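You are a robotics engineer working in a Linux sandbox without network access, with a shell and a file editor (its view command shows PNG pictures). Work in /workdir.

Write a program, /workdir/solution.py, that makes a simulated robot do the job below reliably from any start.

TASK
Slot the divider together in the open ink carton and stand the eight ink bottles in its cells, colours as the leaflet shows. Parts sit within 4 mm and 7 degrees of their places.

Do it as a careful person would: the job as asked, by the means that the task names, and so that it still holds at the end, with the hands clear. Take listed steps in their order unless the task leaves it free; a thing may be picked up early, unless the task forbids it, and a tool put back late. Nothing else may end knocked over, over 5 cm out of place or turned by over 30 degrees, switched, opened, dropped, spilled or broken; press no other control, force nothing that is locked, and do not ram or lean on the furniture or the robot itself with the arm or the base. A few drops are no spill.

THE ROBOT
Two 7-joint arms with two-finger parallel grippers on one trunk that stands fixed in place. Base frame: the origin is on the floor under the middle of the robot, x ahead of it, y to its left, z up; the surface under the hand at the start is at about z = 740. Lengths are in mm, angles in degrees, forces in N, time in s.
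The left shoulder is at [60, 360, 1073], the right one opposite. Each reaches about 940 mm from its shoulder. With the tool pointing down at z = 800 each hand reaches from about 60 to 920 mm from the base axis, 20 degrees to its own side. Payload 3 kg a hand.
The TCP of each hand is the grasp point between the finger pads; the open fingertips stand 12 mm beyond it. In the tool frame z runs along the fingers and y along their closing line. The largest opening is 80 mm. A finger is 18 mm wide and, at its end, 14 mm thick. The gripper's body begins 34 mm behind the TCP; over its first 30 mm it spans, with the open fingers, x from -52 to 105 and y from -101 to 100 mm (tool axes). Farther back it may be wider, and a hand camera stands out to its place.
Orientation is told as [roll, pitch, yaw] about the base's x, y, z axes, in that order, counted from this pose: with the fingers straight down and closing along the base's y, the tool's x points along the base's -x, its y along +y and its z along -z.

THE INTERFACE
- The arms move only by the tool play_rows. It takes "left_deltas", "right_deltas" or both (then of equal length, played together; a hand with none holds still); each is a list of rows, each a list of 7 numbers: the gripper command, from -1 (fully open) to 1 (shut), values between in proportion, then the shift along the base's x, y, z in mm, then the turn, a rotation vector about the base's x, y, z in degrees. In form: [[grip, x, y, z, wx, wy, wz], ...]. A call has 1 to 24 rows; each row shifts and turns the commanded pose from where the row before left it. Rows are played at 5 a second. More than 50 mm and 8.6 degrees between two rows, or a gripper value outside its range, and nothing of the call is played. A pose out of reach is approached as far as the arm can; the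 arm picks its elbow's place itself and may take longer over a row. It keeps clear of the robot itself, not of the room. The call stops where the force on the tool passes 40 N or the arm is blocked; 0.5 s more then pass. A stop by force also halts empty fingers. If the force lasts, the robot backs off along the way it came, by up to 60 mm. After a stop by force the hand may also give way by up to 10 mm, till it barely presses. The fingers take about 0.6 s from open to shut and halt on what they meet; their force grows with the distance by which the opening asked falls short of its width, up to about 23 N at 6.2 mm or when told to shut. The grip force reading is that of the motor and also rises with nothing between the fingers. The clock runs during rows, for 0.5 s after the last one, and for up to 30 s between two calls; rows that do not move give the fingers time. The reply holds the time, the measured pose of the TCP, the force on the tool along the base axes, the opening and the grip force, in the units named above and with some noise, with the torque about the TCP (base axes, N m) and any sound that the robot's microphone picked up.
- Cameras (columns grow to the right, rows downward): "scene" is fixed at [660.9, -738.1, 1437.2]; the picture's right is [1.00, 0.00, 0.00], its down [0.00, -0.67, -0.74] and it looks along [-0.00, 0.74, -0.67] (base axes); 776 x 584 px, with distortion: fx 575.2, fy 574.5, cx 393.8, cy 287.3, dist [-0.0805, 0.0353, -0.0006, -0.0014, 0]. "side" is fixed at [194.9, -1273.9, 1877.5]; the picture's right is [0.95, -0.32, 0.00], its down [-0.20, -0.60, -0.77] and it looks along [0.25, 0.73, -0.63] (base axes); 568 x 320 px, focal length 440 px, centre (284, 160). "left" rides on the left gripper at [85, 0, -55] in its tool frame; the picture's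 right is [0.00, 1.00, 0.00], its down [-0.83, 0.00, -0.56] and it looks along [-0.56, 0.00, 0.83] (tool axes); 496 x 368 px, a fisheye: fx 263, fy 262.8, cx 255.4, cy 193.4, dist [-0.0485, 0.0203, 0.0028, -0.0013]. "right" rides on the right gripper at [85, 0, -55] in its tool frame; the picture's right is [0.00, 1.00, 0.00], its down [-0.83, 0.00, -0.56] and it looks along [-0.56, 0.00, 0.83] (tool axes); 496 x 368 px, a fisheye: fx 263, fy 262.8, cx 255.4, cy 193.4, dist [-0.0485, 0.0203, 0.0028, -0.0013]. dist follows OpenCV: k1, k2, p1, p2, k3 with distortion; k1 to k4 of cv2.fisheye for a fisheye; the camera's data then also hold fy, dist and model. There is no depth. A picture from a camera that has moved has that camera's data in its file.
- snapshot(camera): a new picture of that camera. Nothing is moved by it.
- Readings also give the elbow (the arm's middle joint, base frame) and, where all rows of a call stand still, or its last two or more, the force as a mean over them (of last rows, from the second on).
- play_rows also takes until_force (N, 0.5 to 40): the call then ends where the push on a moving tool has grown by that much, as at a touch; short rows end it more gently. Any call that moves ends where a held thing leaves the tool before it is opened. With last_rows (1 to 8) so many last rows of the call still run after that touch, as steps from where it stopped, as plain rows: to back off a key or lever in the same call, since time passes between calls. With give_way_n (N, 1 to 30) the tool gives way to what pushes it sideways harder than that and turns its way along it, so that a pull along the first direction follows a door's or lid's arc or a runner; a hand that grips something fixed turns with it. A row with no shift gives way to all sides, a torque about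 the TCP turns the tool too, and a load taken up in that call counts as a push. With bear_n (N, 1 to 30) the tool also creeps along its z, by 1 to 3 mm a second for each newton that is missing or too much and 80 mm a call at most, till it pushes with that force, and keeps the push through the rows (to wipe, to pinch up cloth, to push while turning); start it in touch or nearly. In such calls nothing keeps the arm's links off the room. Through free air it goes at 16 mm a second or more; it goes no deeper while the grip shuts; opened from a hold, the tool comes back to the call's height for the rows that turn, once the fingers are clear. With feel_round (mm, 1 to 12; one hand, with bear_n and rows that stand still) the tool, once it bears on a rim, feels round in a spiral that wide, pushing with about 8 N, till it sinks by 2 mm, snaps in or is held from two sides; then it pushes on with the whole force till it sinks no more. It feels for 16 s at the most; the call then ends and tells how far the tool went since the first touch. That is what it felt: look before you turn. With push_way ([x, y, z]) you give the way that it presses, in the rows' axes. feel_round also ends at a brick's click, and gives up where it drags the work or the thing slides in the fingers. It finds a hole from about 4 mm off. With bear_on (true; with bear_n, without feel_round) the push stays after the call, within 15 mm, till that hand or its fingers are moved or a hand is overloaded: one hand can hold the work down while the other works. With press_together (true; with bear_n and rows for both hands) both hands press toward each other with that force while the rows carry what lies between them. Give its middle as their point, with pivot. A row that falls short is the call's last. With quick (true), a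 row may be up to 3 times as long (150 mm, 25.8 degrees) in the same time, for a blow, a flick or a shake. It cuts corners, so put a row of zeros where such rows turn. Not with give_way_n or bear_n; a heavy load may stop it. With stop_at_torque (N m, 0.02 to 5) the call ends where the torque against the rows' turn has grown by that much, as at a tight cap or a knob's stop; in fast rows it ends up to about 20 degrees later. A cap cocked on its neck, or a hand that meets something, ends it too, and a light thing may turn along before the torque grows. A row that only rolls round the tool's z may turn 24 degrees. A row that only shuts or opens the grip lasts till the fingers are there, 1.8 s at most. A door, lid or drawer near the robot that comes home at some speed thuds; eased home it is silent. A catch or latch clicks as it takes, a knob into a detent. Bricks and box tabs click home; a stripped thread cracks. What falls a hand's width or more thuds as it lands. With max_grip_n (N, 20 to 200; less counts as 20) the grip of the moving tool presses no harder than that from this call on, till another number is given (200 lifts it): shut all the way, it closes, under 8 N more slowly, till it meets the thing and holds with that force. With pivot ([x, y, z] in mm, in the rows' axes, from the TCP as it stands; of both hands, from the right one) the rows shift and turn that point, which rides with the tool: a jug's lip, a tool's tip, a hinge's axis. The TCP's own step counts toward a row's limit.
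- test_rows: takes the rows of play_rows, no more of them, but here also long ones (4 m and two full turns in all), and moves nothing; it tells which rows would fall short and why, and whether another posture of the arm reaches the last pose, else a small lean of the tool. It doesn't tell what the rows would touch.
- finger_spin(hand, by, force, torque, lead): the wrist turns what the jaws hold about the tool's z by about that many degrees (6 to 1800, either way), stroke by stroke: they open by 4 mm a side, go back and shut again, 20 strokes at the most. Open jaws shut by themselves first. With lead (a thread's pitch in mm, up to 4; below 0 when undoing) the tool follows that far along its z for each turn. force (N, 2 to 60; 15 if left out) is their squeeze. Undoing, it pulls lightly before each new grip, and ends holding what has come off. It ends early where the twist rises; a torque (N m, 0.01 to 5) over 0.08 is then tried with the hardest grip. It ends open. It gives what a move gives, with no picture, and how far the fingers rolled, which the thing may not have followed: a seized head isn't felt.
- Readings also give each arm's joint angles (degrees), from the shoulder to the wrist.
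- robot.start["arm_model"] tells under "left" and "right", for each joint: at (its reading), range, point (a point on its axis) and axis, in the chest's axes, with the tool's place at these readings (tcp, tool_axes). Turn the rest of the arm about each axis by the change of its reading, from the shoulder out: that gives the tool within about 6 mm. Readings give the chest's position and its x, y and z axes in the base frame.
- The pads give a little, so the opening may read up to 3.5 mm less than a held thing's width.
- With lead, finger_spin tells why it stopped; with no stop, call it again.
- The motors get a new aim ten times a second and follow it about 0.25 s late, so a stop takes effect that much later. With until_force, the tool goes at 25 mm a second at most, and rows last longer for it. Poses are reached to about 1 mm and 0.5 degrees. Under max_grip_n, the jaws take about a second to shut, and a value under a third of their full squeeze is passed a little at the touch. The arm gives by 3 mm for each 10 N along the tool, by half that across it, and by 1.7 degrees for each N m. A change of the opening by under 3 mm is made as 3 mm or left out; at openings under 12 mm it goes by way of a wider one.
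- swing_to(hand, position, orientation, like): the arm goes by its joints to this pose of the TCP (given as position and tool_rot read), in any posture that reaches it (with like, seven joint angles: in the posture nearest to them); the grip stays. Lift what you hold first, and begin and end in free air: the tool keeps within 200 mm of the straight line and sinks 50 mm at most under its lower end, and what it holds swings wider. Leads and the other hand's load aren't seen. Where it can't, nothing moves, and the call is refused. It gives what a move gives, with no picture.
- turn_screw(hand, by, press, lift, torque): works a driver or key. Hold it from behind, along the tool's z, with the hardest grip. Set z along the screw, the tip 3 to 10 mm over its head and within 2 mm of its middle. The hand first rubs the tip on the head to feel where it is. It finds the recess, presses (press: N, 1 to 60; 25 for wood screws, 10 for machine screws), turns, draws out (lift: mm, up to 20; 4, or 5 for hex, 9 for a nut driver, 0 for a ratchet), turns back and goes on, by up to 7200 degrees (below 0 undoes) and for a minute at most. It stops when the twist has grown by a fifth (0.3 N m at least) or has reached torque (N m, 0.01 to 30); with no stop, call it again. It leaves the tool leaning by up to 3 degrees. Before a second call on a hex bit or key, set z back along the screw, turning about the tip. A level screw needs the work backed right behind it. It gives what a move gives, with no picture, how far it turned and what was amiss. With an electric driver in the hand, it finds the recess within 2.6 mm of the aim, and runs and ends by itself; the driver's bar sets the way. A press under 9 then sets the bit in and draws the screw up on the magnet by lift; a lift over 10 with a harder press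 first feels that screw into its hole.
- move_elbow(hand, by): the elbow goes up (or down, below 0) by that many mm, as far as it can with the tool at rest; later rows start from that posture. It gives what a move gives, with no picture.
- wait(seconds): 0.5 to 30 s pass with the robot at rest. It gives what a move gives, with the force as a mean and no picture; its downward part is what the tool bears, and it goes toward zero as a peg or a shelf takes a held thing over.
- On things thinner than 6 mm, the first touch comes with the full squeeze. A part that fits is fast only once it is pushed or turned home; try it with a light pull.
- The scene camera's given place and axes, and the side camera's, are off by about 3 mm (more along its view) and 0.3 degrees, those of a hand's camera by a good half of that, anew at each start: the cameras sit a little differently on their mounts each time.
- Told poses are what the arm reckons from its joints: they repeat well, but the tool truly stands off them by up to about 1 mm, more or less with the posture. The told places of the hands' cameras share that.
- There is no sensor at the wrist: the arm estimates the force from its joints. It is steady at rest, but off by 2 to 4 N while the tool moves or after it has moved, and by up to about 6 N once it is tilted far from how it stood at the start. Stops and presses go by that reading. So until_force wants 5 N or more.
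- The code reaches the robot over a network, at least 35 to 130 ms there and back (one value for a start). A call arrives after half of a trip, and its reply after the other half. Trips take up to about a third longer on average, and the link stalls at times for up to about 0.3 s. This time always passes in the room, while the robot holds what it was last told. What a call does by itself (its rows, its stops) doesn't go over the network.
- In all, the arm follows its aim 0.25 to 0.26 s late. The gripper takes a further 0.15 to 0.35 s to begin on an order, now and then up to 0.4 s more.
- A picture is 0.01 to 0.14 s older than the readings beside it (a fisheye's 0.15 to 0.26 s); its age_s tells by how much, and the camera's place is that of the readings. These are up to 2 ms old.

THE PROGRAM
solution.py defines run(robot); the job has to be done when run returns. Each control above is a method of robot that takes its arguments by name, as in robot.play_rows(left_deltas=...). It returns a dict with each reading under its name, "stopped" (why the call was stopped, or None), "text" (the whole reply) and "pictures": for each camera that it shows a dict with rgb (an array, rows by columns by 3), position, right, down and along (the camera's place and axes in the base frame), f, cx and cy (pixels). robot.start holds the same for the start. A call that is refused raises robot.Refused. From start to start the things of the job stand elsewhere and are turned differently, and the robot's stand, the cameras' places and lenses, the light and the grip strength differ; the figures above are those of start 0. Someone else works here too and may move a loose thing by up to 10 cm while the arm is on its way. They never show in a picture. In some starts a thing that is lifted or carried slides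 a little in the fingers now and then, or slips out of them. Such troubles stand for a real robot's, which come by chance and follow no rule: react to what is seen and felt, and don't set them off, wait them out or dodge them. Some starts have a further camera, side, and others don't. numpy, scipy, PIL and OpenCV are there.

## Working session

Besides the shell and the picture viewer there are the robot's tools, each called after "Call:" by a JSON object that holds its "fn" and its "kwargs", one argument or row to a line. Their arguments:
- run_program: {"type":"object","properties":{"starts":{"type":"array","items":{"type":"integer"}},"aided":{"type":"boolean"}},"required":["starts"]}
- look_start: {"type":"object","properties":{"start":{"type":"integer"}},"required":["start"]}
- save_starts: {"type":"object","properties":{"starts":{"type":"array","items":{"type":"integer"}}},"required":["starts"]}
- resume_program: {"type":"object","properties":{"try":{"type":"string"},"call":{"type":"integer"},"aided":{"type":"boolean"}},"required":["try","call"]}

Start 0 reads:
time: 0.0
left_position: [638.6, 247.4, 1071.7]
left_tool_rot: [0.0, 0.0, 0.0]
left_wrist_force: [0.0, 0.0, 0.0]
left_ft_torque: [0.0, 0.0, 0.0]
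left_opening: 80.0
left_grasp_force: 0.0
left_joint angles: [6.8, 7.1, 4.4, 109.5, -0.6, 63.5, 11.4]
left_elbow: [179.0, 339.0, 1376.0]
right_position: [497.5, -259.0, 1072.8]
right_tool_rot: [0.0, 0.1, 0.0]
right_wrist_force: [0.0, 0.0, 0.0]
right_ft_torque: [0.0, 0.0, 0.0]
right_opening: 80.0
right_grasp_force: 0.0
right_joint angles: [5.6, -17.0, 7.0, 136.7, 2.4, 60.3, 11.1]
right_elbow: [45.1, -351.2, 1399.0]
chest position: [-0.1, -0.1, 1072.9]
chest axes: [[1.0, -0.0002, 0.0], [0.0002, 1.0, 0.0], [0.0, 0.0, 1.0]]
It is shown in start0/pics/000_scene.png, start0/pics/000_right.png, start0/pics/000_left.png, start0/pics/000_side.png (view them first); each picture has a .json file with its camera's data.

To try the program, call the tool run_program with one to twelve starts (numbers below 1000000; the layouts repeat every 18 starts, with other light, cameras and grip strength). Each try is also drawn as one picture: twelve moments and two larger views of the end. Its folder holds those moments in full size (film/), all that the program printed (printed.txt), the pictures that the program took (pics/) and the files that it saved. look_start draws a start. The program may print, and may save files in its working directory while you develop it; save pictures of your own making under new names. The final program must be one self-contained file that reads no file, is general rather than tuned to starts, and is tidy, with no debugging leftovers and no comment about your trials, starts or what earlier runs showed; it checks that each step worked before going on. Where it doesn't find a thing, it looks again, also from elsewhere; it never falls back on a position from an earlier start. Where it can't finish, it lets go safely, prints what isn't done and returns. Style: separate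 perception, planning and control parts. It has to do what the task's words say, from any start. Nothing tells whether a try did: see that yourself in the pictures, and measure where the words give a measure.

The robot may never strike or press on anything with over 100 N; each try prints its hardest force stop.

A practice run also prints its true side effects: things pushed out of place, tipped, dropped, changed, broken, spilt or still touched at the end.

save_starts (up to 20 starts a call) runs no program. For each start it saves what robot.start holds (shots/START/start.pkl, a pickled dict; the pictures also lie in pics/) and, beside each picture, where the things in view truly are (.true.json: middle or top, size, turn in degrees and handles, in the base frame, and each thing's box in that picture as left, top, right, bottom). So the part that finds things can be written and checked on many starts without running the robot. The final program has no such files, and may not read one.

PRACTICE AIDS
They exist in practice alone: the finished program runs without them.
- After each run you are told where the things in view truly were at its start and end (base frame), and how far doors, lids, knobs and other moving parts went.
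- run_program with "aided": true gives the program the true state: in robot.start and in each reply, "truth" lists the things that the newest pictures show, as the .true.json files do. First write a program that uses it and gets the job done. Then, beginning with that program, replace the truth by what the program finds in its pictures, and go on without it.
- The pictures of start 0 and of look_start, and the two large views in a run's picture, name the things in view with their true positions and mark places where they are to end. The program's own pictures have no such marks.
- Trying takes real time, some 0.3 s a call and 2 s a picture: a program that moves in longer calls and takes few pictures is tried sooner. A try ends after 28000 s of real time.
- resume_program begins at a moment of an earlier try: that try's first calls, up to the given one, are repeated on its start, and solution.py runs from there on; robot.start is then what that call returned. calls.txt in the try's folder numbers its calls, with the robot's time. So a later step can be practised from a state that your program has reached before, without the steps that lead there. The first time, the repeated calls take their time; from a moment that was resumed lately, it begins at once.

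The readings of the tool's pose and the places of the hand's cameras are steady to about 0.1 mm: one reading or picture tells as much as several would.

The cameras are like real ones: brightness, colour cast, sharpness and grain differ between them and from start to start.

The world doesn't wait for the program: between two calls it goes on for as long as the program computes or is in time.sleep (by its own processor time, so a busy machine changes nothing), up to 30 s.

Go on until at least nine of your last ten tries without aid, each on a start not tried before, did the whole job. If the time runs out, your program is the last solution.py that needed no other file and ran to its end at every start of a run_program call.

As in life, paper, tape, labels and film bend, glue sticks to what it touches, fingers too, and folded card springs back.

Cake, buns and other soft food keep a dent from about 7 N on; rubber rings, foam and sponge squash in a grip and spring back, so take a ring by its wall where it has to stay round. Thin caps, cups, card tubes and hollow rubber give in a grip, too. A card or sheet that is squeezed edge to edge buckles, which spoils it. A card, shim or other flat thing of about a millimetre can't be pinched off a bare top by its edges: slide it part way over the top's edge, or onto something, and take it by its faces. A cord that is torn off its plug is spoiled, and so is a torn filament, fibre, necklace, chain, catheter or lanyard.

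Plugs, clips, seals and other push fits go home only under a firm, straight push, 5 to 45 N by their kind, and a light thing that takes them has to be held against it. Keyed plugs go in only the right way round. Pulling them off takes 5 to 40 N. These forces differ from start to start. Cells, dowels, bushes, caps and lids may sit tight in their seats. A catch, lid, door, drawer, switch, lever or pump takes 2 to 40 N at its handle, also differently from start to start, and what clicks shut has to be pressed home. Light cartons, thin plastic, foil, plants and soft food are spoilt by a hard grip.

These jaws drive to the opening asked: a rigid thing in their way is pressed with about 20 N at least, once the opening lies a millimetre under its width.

```bash
cd /workdir; ls -laR . | head -50; cat start0/pics/*.json; nproc; free -g; python3 -c "import cv2, scipy, numpy; print(cv2.__version__, scipy.__version__, numpy.__version__)"
```

```text
.:
total 16
drwxr-xr-x  4 agent agent 4096 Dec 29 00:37 .
drwxr-xr-x 22 root  root  4096 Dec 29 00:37 ..
drwxr-xr-x  2 agent agent 4096 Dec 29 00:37 pics
drwxr-xr-x  3 agent agent 4096 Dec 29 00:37 start0

./pics:
total 8
drwxr-xr-x 2 agent agent 4096 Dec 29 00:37 .
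drwxr-xr-x 4 agent agent 4096 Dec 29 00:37 ..

./start0:
total 12
drwxr-xr-x 3 agent agent 4096 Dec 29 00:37 .
drwxr-xr-x 4 agent agent 4096 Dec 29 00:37 ..
drwxr-xr-x 2 agent agent 4096 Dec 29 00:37 pics

./start0/pics:
total 1428
drwxr-xr-x 2 agent agent   4096 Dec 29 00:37 .
drwxr-xr-x 3 agent agent   4096 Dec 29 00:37 ..
-rw-r--r-- 1 agent agent    270 Jan  1  1970 000_left.json
-rw-r--r-- 1 agent agent 249781 Jan  1  1970 000_left.png
-rw-r--r-- 1 agent agent    270 Jan  1  1970 000_right.json
-rw-r--r-- 1 agent agent 262408 Jan  1  1970 000_right.png
-rw-r--r-- 1 agent agent    272 Jan  1  1970 000_scene.json
-rw-r--r-- 1 agent agent 667608 Jan  1  1970 000_scene.png
-rw-r--r-- 1 agent agent    196 Jan  1  1970 000_side.json
-rw-r--r-- 1 agent agent 252253 Jan  1  1970 000_side.png
{"position": [552.9, 246.5, 1126.8], "right": [0.0004, 1.0, 0.0008], "down": [0.8258, -0.0008, 0.5638], "along": [0.5638, 0.0004, -0.8258], "f": 263.0, "cx": 255.4, "cy": 193.4, "fy": 262.8, "dist": [-0.0485, 0.0203, 0.0028, -0.0013], "model": "fisheye", "age_s": 0.187}{"position": [412.4, -259.7, 1128.0], "right": [0.0009, 1.0, 0.001], "down": [0.8272, -0.0014, 0.5619], "along": [0.5619, 0.0002, -0.8272], "f": 263.0, "cx": 255.4, "cy": 193.4, "fy": 262.8, "dist": [-0.0485, 0.0203, 0.0028, -0.0013], "model": "fisheye", "age_s": 0.215}{"position": [660.9, -738.1, 1437.2], "right": [1.0, 0.001, 0.0], "down": [0.0006, -0.6732, -0.7395], "along": [-0.0007, 0.7395, -0.6732], "f": 575.2, "cx": 393.8, "cy": 287.3, "fy": 574.5, "dist": [-0.0805, 0.0353, -0.0006, -0.0014, 0], "model": "radial", "age_s": 0.027}{"position": [194.9, -1273.9, 1877.5], "right": [0.9476, -0.3196, 0.0], "down": [-0.2028, -0.6012, -0.773], "along": [0.247, 0.7324, -0.6345], "f": 439.6, "cx": 284.0, "cy": 160.0, "age_s":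 0.021}2
               total        used        free      shared  buff/cache   available
Mem:               3           0           3           0           0           3
Swap:              0           0           0
4.12.0 1.16.1 2.3.5
```

View /workdir/start0/pics/000_scene.png

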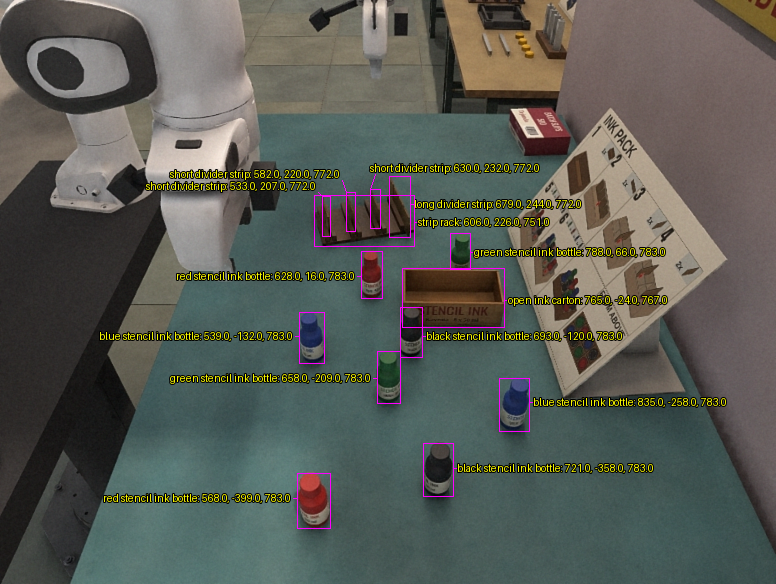

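View /workdir/start0/pics/000_right.png

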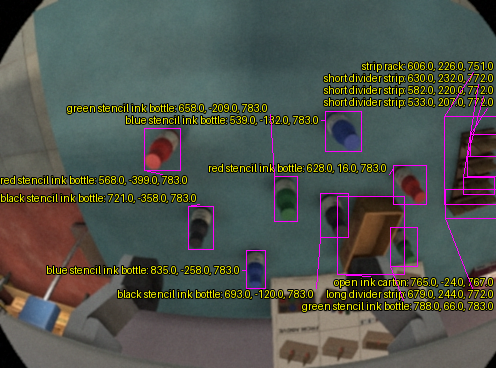

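View /workdir/start0/pics/000_left.png

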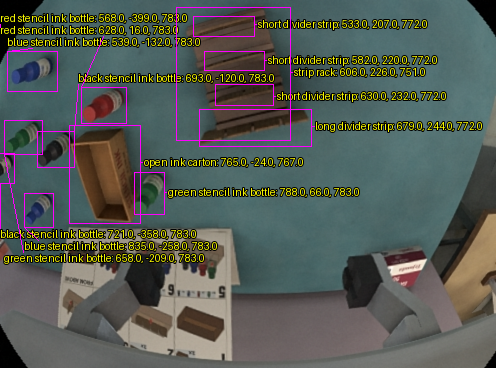

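View /workdir/start0/pics/000_side.png

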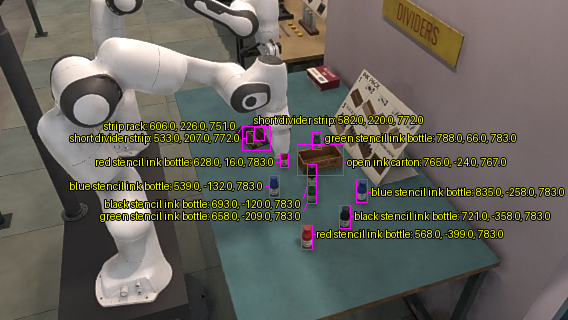

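Call:
{"fn": "save_starts", "kwargs": {
  "starts": [0,1,2,3,4,5,6,7,8,9,10,11,12,13,14,15,16,17]
}}

```text
shots/0: start.pkl, pics/000_scene.true.json, pics/000_right.true.json, pics/000_left.true.json, pics/000_side.true.json
shots/1: start.pkl, pics/000_scene.true.json, pics/000_right.true.json, pics/000_left.true.json, pics/000_side.true.json
shots/2: start.pkl, pics/000_scene.true.json, pics/000_right.true.json, pics/000_left.true.json, pics/000_side.true.json
shots/3: start.pkl, pics/000_scene.true.json, pics/000_right.true.json, pics/000_left.true.json, pics/000_side.true.json
shots/4: start.pkl, pics/000_scene.true.json, pics/000_right.true.json, pics/000_left.true.json, pics/000_side.true.json
shots/5: start.pkl, pics/000_scene.true.json, pics/000_right.true.json, pics/000_left.true.json, pics/000_side.true.json
shots/6: start.pkl, pics/000_scene.true.json, pics/000_right.true.json, pics/000_left.true.json, pics/000_side.true.json
shots/7: start.pkl, pics/000_scene.true.json, pics/000_right.true.json, pics/000_left.true.json, pics/000_side.true.json
shots/8: start.pkl, pics/000_scene.true.json, pics/000_right.true.json, pics/000_left.true.json, pics/000_side.true.json
shots/9: start.pkl, pics/000_scene.true.json, pics/000_right.true.json, pics/000_left.true.json, pics/000_side.true.json
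shots/10: start.pkl, pics/000_scene.true.json, pics/000_right.true.json, pics/000_left.true.json, pics/000_side.true.json
shots/11: start.pkl, pics/000_scene.true.json, pics/000_right.true.json, pics/000_left.true.json, pics/000_side.true.json
shots/12: start.pkl, pics/000_scene.true.json, pics/000_right.true.json, pics/000_left.true.json, pics/000_side.true.json
shots/13: start.pkl, pics/000_scene.true.json, pics/000_right.true.json, pics/000_left.true.json, pics/000_side.true.json
shots/14: start.pkl, pics/000_scene.true.json, pics/000_right.true.json, pics/000_left.true.json, pics/000_side.true.json
shots/15: start.pkl, pics/000_scene.true.json, pics/000_right.true.json, pics/000_left.true.json, pics/000_side.true.json
shots/16: start.pkl, pics/000_scene.true.json, pics/000_right.true.json, pics/000_left.true.json, pics/000_side.true.json
shots/17: start.pkl, pics/000_scene.true.json, pics/000_right.true.json, pics/000_left.true.json, pics/000_side.true.json
```

```bash
cd /workdir; ls shots/0 shots/0/pics; cat shots/0/pics/000_scene.true.json; python3 -c "
import pickle
s=pickle.load(open('shots/0/start.pkl','rb'))
for k,v in s.items():
    if k=='pictures':
        for c,p in v.items(): print(c,{a:(b.shape if hasattr(b,'shape') else b) for a,b in p.items()})
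    else: print(k,repr(v))
"
```

```text
shots/0:
pics
start.pkl

shots/0/pics:
000_left.json
000_left.png
000_left.true.json
000_right.json
000_right.png
000_right.true.json
000_scene.json
000_scene.png
000_scene.true.json
000_side.json
000_side.png
000_side.true.json
{"time_s": 0.0, "things": [{"name": "open ink carton", "centre": [765.0, -24.0, 767.0], "size": [165.0, 85.0, 54.0], "yaw": -1.0, "tilt": 0, "foot_top_z": [740.0, 794.0], "box": [402, 268, 504, 327]}, {"name": "long divider strip", "centre": [679.0, 244.0, 772.0], "size": [156.0, 3.0, 48.0], "yaw": -76.0, "tilt": 0, "foot_top_z": [748.0, 796.0], "box": [389, 176, 410, 237]}, {"name": "short divider strip", "centre": [533.0, 207.0, 772.0], "size": [76.0, 3.0, 48.0], "yaw": -76.0, "tilt": 0, "foot_top_z": [748.0, 796.0], "box": [322, 196, 330, 236]}, {"name": "short divider strip", "centre": [582.0, 220.0, 772.0], "size": [76.0, 3.0, 48.0], "yaw": -76.0, "tilt": 0, "foot_top_z": [748.0, 796.0], "box": [346, 192, 355, 231]}, {"name": "short divider strip", "centre": [630.0, 232.0, 772.0], "size": [76.0, 3.0, 48.0], "yaw": -76.0, "tilt": 0, "foot_top_z": [748.0, 796.0], "box": [370, 189, 380, 228]}, {"name": "black stencil ink bottle", "centre": [693.0, -120.0, 783.0], "size": [34.0, 34.0, 86.0], "yaw": 127.0, "tilt": 0, "foot_top_z": [740.0, 826.0], "box": [400, 307, 422, 357]}, {"name": "black stencil ink bottle", "centre": [721.0, -358.0, 783.0], "size": [34.0, 34.0, 86.0], "yaw": 25.0, "tilt": 0, "foot_top_z": [740.0, 826.0], "box": [423, 443, 453, 496]}, {"name": "blue stencil ink bottle", "centre": [835.0, -258.0, 783.0], "size": [34.0, 34.0, 86.0], "yaw": 118.0, "tilt": 0, "foot_top_z": [740.0, 826.0], "box": [499, 378, 529, 431]}, {"name": "blue stencil ink bottle", "centre": [539.0, -132.0, 783.0], "size":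 [34.0, 34.0, 86.0], "yaw": -143.0, "tilt": 0, "foot_top_z": [740.0, 826.0], "box": [299, 312, 324, 363]}, {"name": "red stencil ink bottle", "centre": [628.0, 16.0, 783.0], "size": [34.0, 34.0, 86.0], "yaw": 112.0, "tilt": 0, "foot_top_z": [740.0, 826.0], "box": [361, 251, 382, 298]}, {"name": "red stencil ink bottle", "centre": [568.0, -399.0, 783.0], "size": [34.0, 34.0, 86.0], "yaw": 51.0, "tilt": 0, "foot_top_z": [740.0, 826.0], "box": [297, 473, 330, 528]}, {"name": "green stencil ink bottle", "centre": [658.0, -209.0, 783.0], "size": [34.0, 34.0, 86.0], "yaw": -62.0, "tilt": 0, "foot_top_z": [740.0, 826.0], "box": [377, 351, 400, 403]}, {"name": "green stencil ink bottle", "centre": [788.0, 66.0, 783.0], "size": [34.0, 34.0, 86.0], "yaw": -59.0, "tilt": 0, "foot_top_z": [740.0, 826.0], "box": [450, 233, 470, 269]}, {"name": "strip rack", "centre": [606.0, 226.0, 751.0], "size": [110.0, 186.0, 22.0], "yaw": -76.0, "tilt": 0, "foot_top_z": [740.0, 762.0], "box": [314, 195, 414, 246]}]}stopped None
text 'time: 0.0\nleft_position: [638.6, 247.4, 1071.7]\nleft_tool_rot: [0.0, 0.0, 0.0]\nleft_wrist_force: [0.0, 0.0, 0.0]\nleft_ft_torque: [0.0, 0.0, 0.0]\nleft_opening: 80.0\nleft_grasp_force: 0.0\nleft_joint angles: [6.8, 7.1, 4.4, 109.5, -0.6, 63.5, 11.4]\nleft_elbow: [179.0, 339.0, 1376.0]\nright_position: [497.5, -259.0, 1072.8]\nright_tool_rot: [0.0, 0.1, 0.0]\nright_wrist_force: [0.0, 0.0, 0.0]\nright_ft_torque: [0.0, 0.0, 0.0]\nright_opening: 80.0\nright_grasp_force: 0.0\nright_joint angles: [5.6, -17.0, 7.0, 136.7, 2.4, 60.3, 11.1]\nright_elbow: [45.1, -351.2, 1399.0]\nchest position: [-0.1, -0.1, 1072.9]\nchest axes: [[1.0, -0.0002, 0.0], [0.0002, 1.0, 0.0], [0.0, 0.0, 1.0]]'
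time 0.0
left_position [638.6, 247.4, 1071.7]
left_tool_rot [0.0, 0.0, 0.0]
left_wrist_force [0.0, 0.0, 0.0]
left_ft_torque [0.0, 0.0, 0.0]
left_opening 80.0
left_grasp_force 0.0
left_joint angles [6.8, 7.1, 4.4, 109.5, -0.6, 63.5, 11.4]
left_elbow [179.0, 339.0, 1376.0]
right_position [497.5, -259.0, 1072.8]
right_tool_rot [0.0, 0.1, 0.0]
right_wrist_force [0.0, 0.0, 0.0]
right_ft_torque [0.0, 0.0, 0.0]
right_opening 80.0
right_grasp_force 0.0
right_joint angles [5.6, -17.0, 7.0, 136.7, 2.4, 60.3, 11.1]
right_elbow [45.1, -351.2, 1399.0]
chest position [-0.1, -0.1, 1072.9]
chest axes [[1.0, -0.0002, 0.0], [0.0002, 1.0, 0.0], [0.0, 0.0, 1.0]]
scene {'position': (3,), 'right': (3,), 'down': (3,), 'along': (3,), 'f': 575.2, 'cx': 393.8, 'cy': 287.3, 'fy': 574.5, 'dist': (5,), 'model': 'radial', 'age_s': 0.027, 'rgb': (584, 776, 3)}
right {'position': (3,), 'right': (3,), 'down': (3,), 'along': (3,), 'f': 263.0, 'cx': 255.4, 'cy': 193.4, 'fy': 262.8, 'dist': (4,), 'model': 'fisheye', 'age_s': 0.215, 'rgb': (368, 496, 3)}
left {'position': (3,), 'right': (3,), 'down': (3,), 'along': (3,), 'f': 263.0, 'cx': 255.4, 'cy': 193.4, 'fy': 262.8, 'dist': (4,), 'model': 'fisheye', 'age_s': 0.187, 'rgb': (368, 496, 3)}
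side {'position': (3,), 'right': (3,), 'down': (3,), 'along': (3,), 'f': 439.6, 'cx': 284.0, 'cy': 160.0, 'age_s': 0.021, 'rgb': (320, 568, 3)}
arm_model {'left': {'at': [6.82, 7.09, 4.36, 109.45, -0.61, 63.45, 11.44], 'range': [[-164.0, 164.0], [-99.0, 99.0], [-164.0, 164.0], [6.0, 174.0], [-164.0, 164.0], [-33.0, 179.0], [-209.0, 119.0]], 'point': [[60.0, 360.0, 0.0], [60.0, 360.0, 0.0], [98.7, 355.4, 313.6], [179.0, 339.4, 303.4], [552.1, 265.0, 205.8], [552.1, 265.0, 205.8], [638.4, 247.5, 98.8]], 'axis': [[0.0, 0.0, -1.0], [0.1188, 0.9929, 0.0], [-0.1225, 0.0147, -0.9924], [0.1934, 0.9811, -0.0094], [-0.8771, 0.1771, 0.4465], [0.198, 0.9802, 0.0001], [-0.0005, 0.0, 1.0]], 'slides': [False, False, False, False, False, False, False], 'tcp': [638.5, 247.6, -1.2], 'tool_axes': [[-1.0, -0.0003, -0.0005], [-0.0003, 1.0, 0.0], [0.0005, 0.0, -1.0]]}, 'right': {'at': [5.59, -17.0, 7.0, 136.71, 2.39, 60.27, 11.13], 'range': [[-164.0, 164.0], [-99.0, 99.0], [-164.0, 164.0], [6.0, 174.0], [-164.0, 164.0], [-33.0, 179.0], [-209.0, 119.0]], 'point': [[60.0, -360.0, 0.0], [60.0, -360.0, 0.0], [-32.0, -369.0, 302.2], [45.0, -351.4, 326.1], [411.5, -275.9, 206.8], [411.5, -275.9, 206.8], [497.7, -258.9, 99.7]], 'axis': [[0.0, 0.0, 1.0], [-0.0975, 0.9952, 0.0], [-0.291, -0.0285, 0.9563], [-0.2127, 0.9765, -0.0356], [0.8514, 0.1673, -0.4971], [-0.1925, 0.9813, 0.0006], [-0.0015, 0.0004, -1.0]], 'slides': [False, False, False, False, False, False, False], 'tcp': [497.5, -258.9, -0.3], 'tool_axes': [[-1.0, 0.0006, 0.0015], [0.0006, 1.0, 0.0004], [-0.0015, 0.0004, -1.0]]}}
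```

View /workdir/shots/0/pics/000_scene.png

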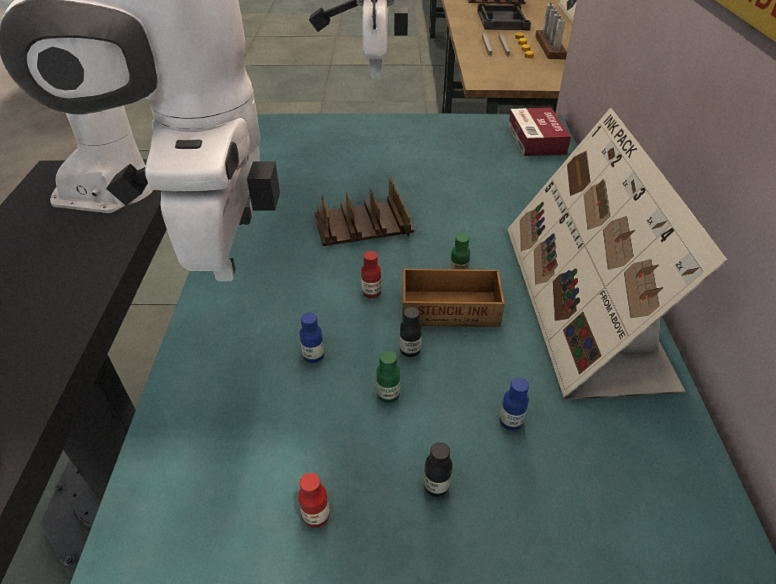

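```bash
cd /workdir; mkdir -p tmp; cat > tmp/mont.py <<'E'
import cv2, numpy as np, sys
for k in range(3):
    ims=[cv2.imread(f'shots/{i}/pics/000_scene.png') for i in range(k*6,k*6+6)]
    print([im.shape for im in ims])
    ims=[cv2.resize(im,(776,584)) for im in ims]
    for i,im in enumerate(ims): cv2.putText(im,str(k*6+i),(10,570),0,1,(0,255,255),2)
    m=np.vstack([np.hstack(ims[:3]),np.hstack(ims[3:])])
    cv2.imwrite(f'tmp/m{k}.jpg',m,[cv2.IMWRITE_JPEG_QUALITY,90])
E
python3 tmp/mont.py
python3 - <<'E'
import json,pickle
for i in range(18):
    s=pickle.load(open(f'shots/{i}/start.pkl','rb'))
    T={}
    for c in ['scene','left','right','side']:
        try: t=json.load(open(f'shots/{i}/pics/000_{c}.true.json'))
        except: continue
        for x in t['things']: T[(x['name'],tuple(x['centre']))]=x
    print('==',i,list(s['pictures']),s['left_position'],s['right_position'],s['pictures']['scene']['position'], s['pictures']['scene']['along'])
    print('   ',' | '.join(f"{x['name'].replace(' stencil ink bottle','').replace(' divider strip','').replace('open ink ','')} {[int(v) for v in x['centre']]}"+(f" y{x['yaw']:.0f} {x['size']}" if ('bottle' not in x['name'] and 'short' not in x['name']) else '') for x in T.values()))
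E
```

```text
[(584, 776, 3), (584, 776, 3), (584, 776, 3), (584, 776, 3), (584, 776, 3), (584, 776, 3)]
[(584, 776, 3), (584, 776, 3), (584, 776, 3), (584, 776, 3), (584, 776, 3), (584, 776, 3)]
[(584, 776, 3), (584, 776, 3), (584, 776, 3), (584, 776, 3), (584, 776, 3), (584, 776, 3)]
== 0 ['scene', 'right', 'left', 'side'] [638.6, 247.4, 1071.7] [497.5, -259.0, 1072.8] [ 660.9 -738.1 1437.2] [-7.000e-04  7.395e-01 -6.732e-01]
    carton [765, -24, 767] y-1 [165.0, 85.0, 54.0] | long [679, 244, 772] y-76 [156.0, 3.0, 48.0] | short [533, 207, 772] | short [582, 220, 772] | short [630, 232, 772] | black [693, -120, 783] | black [721, -358, 783] | blue [835, -258, 783] | blue [539, -132, 783] | red [628, 16, 783] | red [568, -399, 783] | green [658, -209, 783] | green [788, 66, 783] | strip rack [606, 226, 751] y-76 [110.0, 186.0, 22.0]
== 1 ['scene', 'right', 'left', 'side'] [541.9, 145.1, 1092.0] [606.5, -324.9, 1019.5] [ 841.1  330.5 1618.5] [-0.2161 -0.4717 -0.8549]
    carton [473, -111, 767] y48 [165.0, 85.0, 54.0] | long [763, 183, 772] y-51 [156.0, 3.0, 48.0] | short [646, 89, 772] | short [685, 120, 772] | short [724, 152, 772] | black [769, -101, 783] | black [689, -394, 783] | blue [638, -245, 783] | blue [745, -183, 783] | red [650, -31, 783] | red [625, -105, 783] | green [622, -399, 783] | green [671, -178, 783] | strip rack [705, 136, 751] y-51 [110.0, 186.0, 22.0] | ink pack leaflet [963, -143, 873] y-92 [420.0, 193.0, 265.0]
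== 2 ['scene', 'right', 'left', 'side'] [554.8, 325.0, 1038.5] [656.7, -176.4, 1062.4] [ 766.2  627.4 1612.9] [-0.202  -0.5247 -0.827 ]
    carton [569, 203, 767] y-133 [165.0, 85.0, 54.0] | long [753, 369, 772] y-106 [156.0, 3.0, 48.0] | short [610, 412, 772] | short [658, 398, 772] | short [705, 383, 772] | black [812, -256, 783] | black [682, -180, 783] | blue [593, 39, 783] | blue [710, 19, 783] | red [654, -94, 783] | red [707, 187, 783] | green [571, -291, 783] | green [723, -244, 783] | strip rack [682, 390, 751] y-106 [110.0, 186.0, 22.0] | ink pack leaflet [921, 83, 873] y-86 [420.0, 193.0, 265.0]
== 3 ['scene', 'right', 'left', 'side'] [638.2, 268.0, 1018.6] [572.3, -231.8, 1056.4] [ 869.5 -864.6 1791.2] [-0.2754  0.6127 -0.7408]
    carton [560, -27, 767] y20 [165.0, 85.0, 54.0] | long [618, 306, 772] y-73 [156.0, 3.0, 48.0] | short [474, 262, 772] | short [522, 276, 772] | short [570, 291, 772] | black [632, -412, 783] | black [466, -214, 783] | blue [560, -132, 783] | blue [446, -139, 783] | red [759, -23, 783] | red [720, -105, 783] | green [775, -304, 783] | green [350, -161, 783] | strip rack [546, 284, 751] y-73 [110.0, 186.0, 22.0] | ink pack leaflet [912, -29, 873] y-90 [420.0, 193.0, 265.0]
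== 4 ['scene', 'right', 'left', 'side'] [534.7, 189.5, 1056.7] [582.4, -218.1, 994.7] [ 949.8  784.4 1701.7] [-0.3383 -0.6243 -0.7042]
    carton [719, 61, 767] y86 [165.0, 85.0, 54.0] | long [599, 218, 772] y-93 [156.0, 3.0, 48.0] | short [450, 225, 772] | short [499, 222, 772] | short [549, 220, 772] | black [478, -72, 783] | black [625, -147, 783] | blue [593, -270, 783] | blue [802, -373, 783] | red [627, -44, 783] | red [708, -292, 783] | green [538, -516, 783] | green [422, -255, 783] | strip rack [524, 221, 751] y-93 [110.0, 186.0, 22.0] | ink pack leaflet [908, -3, 873] y-90 [420.0, 193.0, 265.0]
== 5 ['scene', 'right', 'left', 'side'] [519.8, 155.4, 993.1] [509.3, -329.5, 1023.7] [ -28.3 -771.9 1380.2] [ 0.5849  0.6119 -0.5324]
    carton [417, -261, 767] y146 [165.0, 85.0, 54.0] | long [640, 144, 772] y-100 [156.0, 3.0, 48.0] | short [492, 169, 772] | short [541, 161, 772] | short [590, 152, 772] | black [658, -327, 783] | black [449, -89, 783] | blue [695, -86, 783] | blue [555, -360, 783] | red [629, -125, 783] | red [547, -447, 783] | green [719, -499, 783] | green [534, 30, 783] | strip rack [566, 157, 751] y-100 [110.0, 186.0, 22.0]
== 6 ['scene', 'right', 'left', 'side'] [606.4, 315.1, 1067.5] [542.3, -155.8, 1056.4] [  110.8 -1108.5  1610.6] [ 0.3331  0.7681 -0.5469]
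    carton [444, 21, 767] y1 [165.0, 85.0, 54.0] | long [663, 262, 772] y-65 [156.0, 3.0, 48.0] | short [527, 198, 772] | short [573, 219, 772] | short [618, 241, 772] | black [714, -290, 783] | black [755, -32, 783] | blue [670, -398, 783] | blue [744, -454, 783] | red [699, 45, 783] | red [452, -104, 783] | green [378, -173, 783] | green [632, 31, 783] | strip rack [595, 230, 751] y-65 [110.0, 186.0, 22.0]
== 7 ['scene', 'right', 'left', 'side'] [610.9, 282.0, 1011.9] [552.8, -221.6, 1019.5] [ 130.9 -712.3 1507.2] [ 0.3917  0.61   -0.6889]
    carton [437, -46, 767] y-92 [165.0, 85.0, 54.0] | long [713, 259, 772] y-94 [156.0, 3.0, 48.0] | short [564, 269, 772] | short [614, 266, 772] | short [663, 262, 772] | black [351, -268, 783] | black [608, 43, 783] | blue [665, -123, 783] | blue [669, -202, 783] | red [683, -280, 783] | red [810, -331, 783] | green [612, -472, 783] | green [647, 137, 783] | strip rack [638, 264, 751] y-94 [110.0, 186.0, 22.0] | ink pack leaflet [872, 83, 873] y-85 [420.0, 193.0, 265.0]
== 8 ['scene', 'right', 'left', 'side'] [577.3, 238.9, 1049.7] [508.5, -277.8, 1032.2] [ 894.7 -523.4 1624.7] [-0.2899  0.4759 -0.8303]
    carton [565, 44, 767] y-113 [165.0, 85.0, 54.0] | long [589, 236, 772] y-85 [156.0, 3.0, 48.0] | short [440, 224, 772] | short [490, 228, 772] | short [539, 232, 772] | black [748, -420, 783] | black [483, -136, 783] | blue [603, -477, 783] | blue [566, -107, 783] | red [643, -224, 783] | red [724, -351, 783] | green [373, -189, 783] | green [583, -231, 783] | strip rack [514, 230, 751] y-85 [110.0, 186.0, 22.0]
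== 9 ['scene', 'right', 'left', 'side'] [586.7, 248.8, 1024.9] [549.7, -225.3, 1037.8] [ 137.7 1055.7 1609.8] [ 0.3166 -0.7632 -0.5633]
    carton [504, 128, 767] y-61 [165.0, 85.0, 54.0] | long [681, 300, 772] y-109 [156.0, 3.0, 48.0] | short [539, 349, 772] | short [587, 332, 772] | short [634, 316, 772] | black [611, -44, 783] | black [443, -302, 783] | blue [685, -111, 783] | blue [386, -146, 783] | red [739, -13, 783] | red [602, -169, 783] | green [699, -175, 783] | green [489, -103, 783] | strip rack [610, 324, 751] y-109 [110.0, 186.0, 22.0] | ink pack leaflet [915, 79, 873] y-84 [420.0, 193.0, 265.0]
== 10 ['scene', 'right', 'left', 'side'] [515.3, 223.4, 1079.4] [577.0, -295.5, 1084.2] [ 833.9  584.6 1589.2] [-0.3552 -0.5298 -0.7702]
    carton [543, 102, 767] y115 [165.0, 85.0, 54.0] | long [607, 347, 772] y-86 [156.0, 3.0, 48.0] | short [457, 338, 772] | short [507, 341, 772] | short [557, 344, 772] | black [623, -105, 783] | black [736, -130, 783] | blue [493, -80, 783] | blue [668, 228, 783] | red [642, -404, 783] | red [538, -207, 783] | green [382, -275, 783] | green [824, -229, 783] | strip rack [532, 343, 751] y-86 [110.0, 186.0, 22.0] | ink pack leaflet [824, 125, 873] y-95 [420.0, 193.0, 265.0]
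== 11 ['scene', 'right', 'left', 'side'] [493.0, 199.5, 1004.6] [584.2, -279.8, 1039.8] [ 184.3  982.  2094.3] [ 0.3256 -0.5938 -0.7358]
    carton [696, 29, 767] y92 [165.0, 85.0, 54.0] | long [822, 247, 772] y-83 [156.0, 3.0, 48.0] | short [673, 228, 772] | short [723, 234, 772] | short [773, 240, 772] | black [800, -246, 783] | black [807, -61, 783] | blue [675, -329, 783] | blue [846, 0, 783] | red [796, -162, 783] | red [765, -386, 783] | green [883, -437, 783] | green [621, -446, 783] | strip rack [748, 237, 751] y-83 [110.0, 186.0, 22.0]
== 12 ['scene', 'right', 'left', 'side'] [327.2, 684.9, 999.6] [492.0, -164.9, 1040.5] [  99.7  734.1 1651.9] [ 0.5265 -0.537  -0.6591]
    carton [772, 162, 767] y153 [165.0, 85.0, 54.0] | long [853, 410, 772] y-73 [156.0, 3.0, 48.0] | short [709, 366, 772] | short [757, 381, 772] | short [805, 395, 772] | black [820, -333, 783] | black [777, -49, 783] | blue [687, -99, 783] | blue [526, -189, 783] | red [660, 13, 783] | red [626, -267, 783] | green [774, -114, 783] | green [549, -90, 783]
== 13 ['scene', 'right', 'left', 'side'] [572.7, 145.4, 1016.6] [424.1, -306.6, 1071.1] [  123.7 -1098.4  1566.2] [ 0.3252  0.7501 -0.5758]
    carton [590, -170, 767] y-167 [165.0, 85.0, 54.0] | long [644, 119, 772] y-111 [156.0, 3.0, 48.0] | short [504, 172, 772] | short [551, 154, 772] | short [598, 137, 772] | black [637, -503, 783] | black [603, -45, 783] | blue [645, -426, 783] | blue [725, -304, 783] | red [591, -288, 783] | red [443, -201, 783] | green [571, -374, 783] | green [651, -359, 783] | strip rack [574, 146, 751] y-111 [110.0, 186.0, 22.0] | ink pack leaflet [887, -77, 873] y-92 [420.0, 193.0, 265.0]
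== 14 ['scene', 'right', 'left', 'side'] [645.0, 35.6, 1058.9] [380.4, -366.8, 1095.2] [ 269.6  610.4 1421.3] [ 0.3317 -0.7137 -0.617 ]
    carton [645, -46, 767] y-6 [165.0, 85.0, 54.0] | long [589, 166, 772] y-123 [156.0, 3.0, 48.0] | short [463, 247, 772] | short [505, 220, 772] | short [547, 193, 772] | black [515, 42, 783] | black [675, -430, 783] | blue [900, -301, 783] | blue [592, -264, 783] | red [653, -528, 783] | red [703, -195, 783] | green [577, -392, 783] | green [843, -414, 783] | ink pack leaflet [895, -31, 873] y-91 [420.0, 193.0, 265.0] | strip rack [526, 207, 751] y-123 [110.0, 186.0, 22.0]
== 15 ['scene', 'right', 'left', 'side'] [613.5, 172.4, 994.1] [586.0, -322.7, 1037.0] [ 885.3 -548.2 1605.8] [-0.3207  0.4625 -0.8266]
    carton [647, -49, 767] y-85 [165.0, 85.0, 54.0] | long [777, 212, 772] y-125 [156.0, 3.0, 48.0] | short [654, 297, 772] | short [695, 269, 772] | short [736, 240, 772] | black [557, 51, 783] | black [656, -223, 783] | blue [779, -326, 783] | blue [780, -391, 783] | red [571, -350, 783] | red [739, -200, 783] | green [455, -54, 783] | green [799, -85, 783] | strip rack [715, 254, 751] y-125 [110.0, 186.0, 22.0] | ink pack leaflet [975, 59, 873] y-89 [420.0, 193.0, 265.0]
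== 16 ['scene', 'right', 'left', 'side'] [594.3, 132.7, 1087.1] [627.4, -278.5, 1044.8] [ 957.2  651.2 1863.9] [-0.2784 -0.5025 -0.8185]
    carton [528, -15, 767] y120 [165.0, 85.0, 54.0] | long [640, 228, 772] y-70 [156.0, 3.0, 48.0] | short [499, 177, 772] | short [546, 194, 772] | short [593, 211, 772] | black [915, -260, 783] | black [731, -41, 783] | blue [598, -254, 783] | blue [865, 43, 783] | red [686, -207, 783] | red [549, -430, 783] | green [772, -250, 783] | green [826, -352, 783] | strip rack [570, 202, 751] y-70 [110.0, 186.0, 22.0]
== 17 ['scene', 'right', 'left', 'side'] [543.4, 165.0, 1017.0] [487.2, -341.4, 1030.3] [ 925.6 -547.7 1654.2] [-0.2652  0.5031 -0.8226]
    carton [613, -4, 767] y-98 [165.0, 85.0, 54.0] | long [687, 191, 772] y-108 [156.0, 3.0, 48.0] | short [544, 236, 772] | short [591, 221, 772] | short [639, 206, 772] | black [705, -422, 783] | black [733, -95, 783] | blue [664, -203, 783] | blue [790, -185, 783] | red [649, -283, 783] | red [759, -294, 783] | green [516, -361, 783] | green [815, -363, 783] | strip rack [615, 214, 751] y-108 [110.0, 186.0, 22.0]
```

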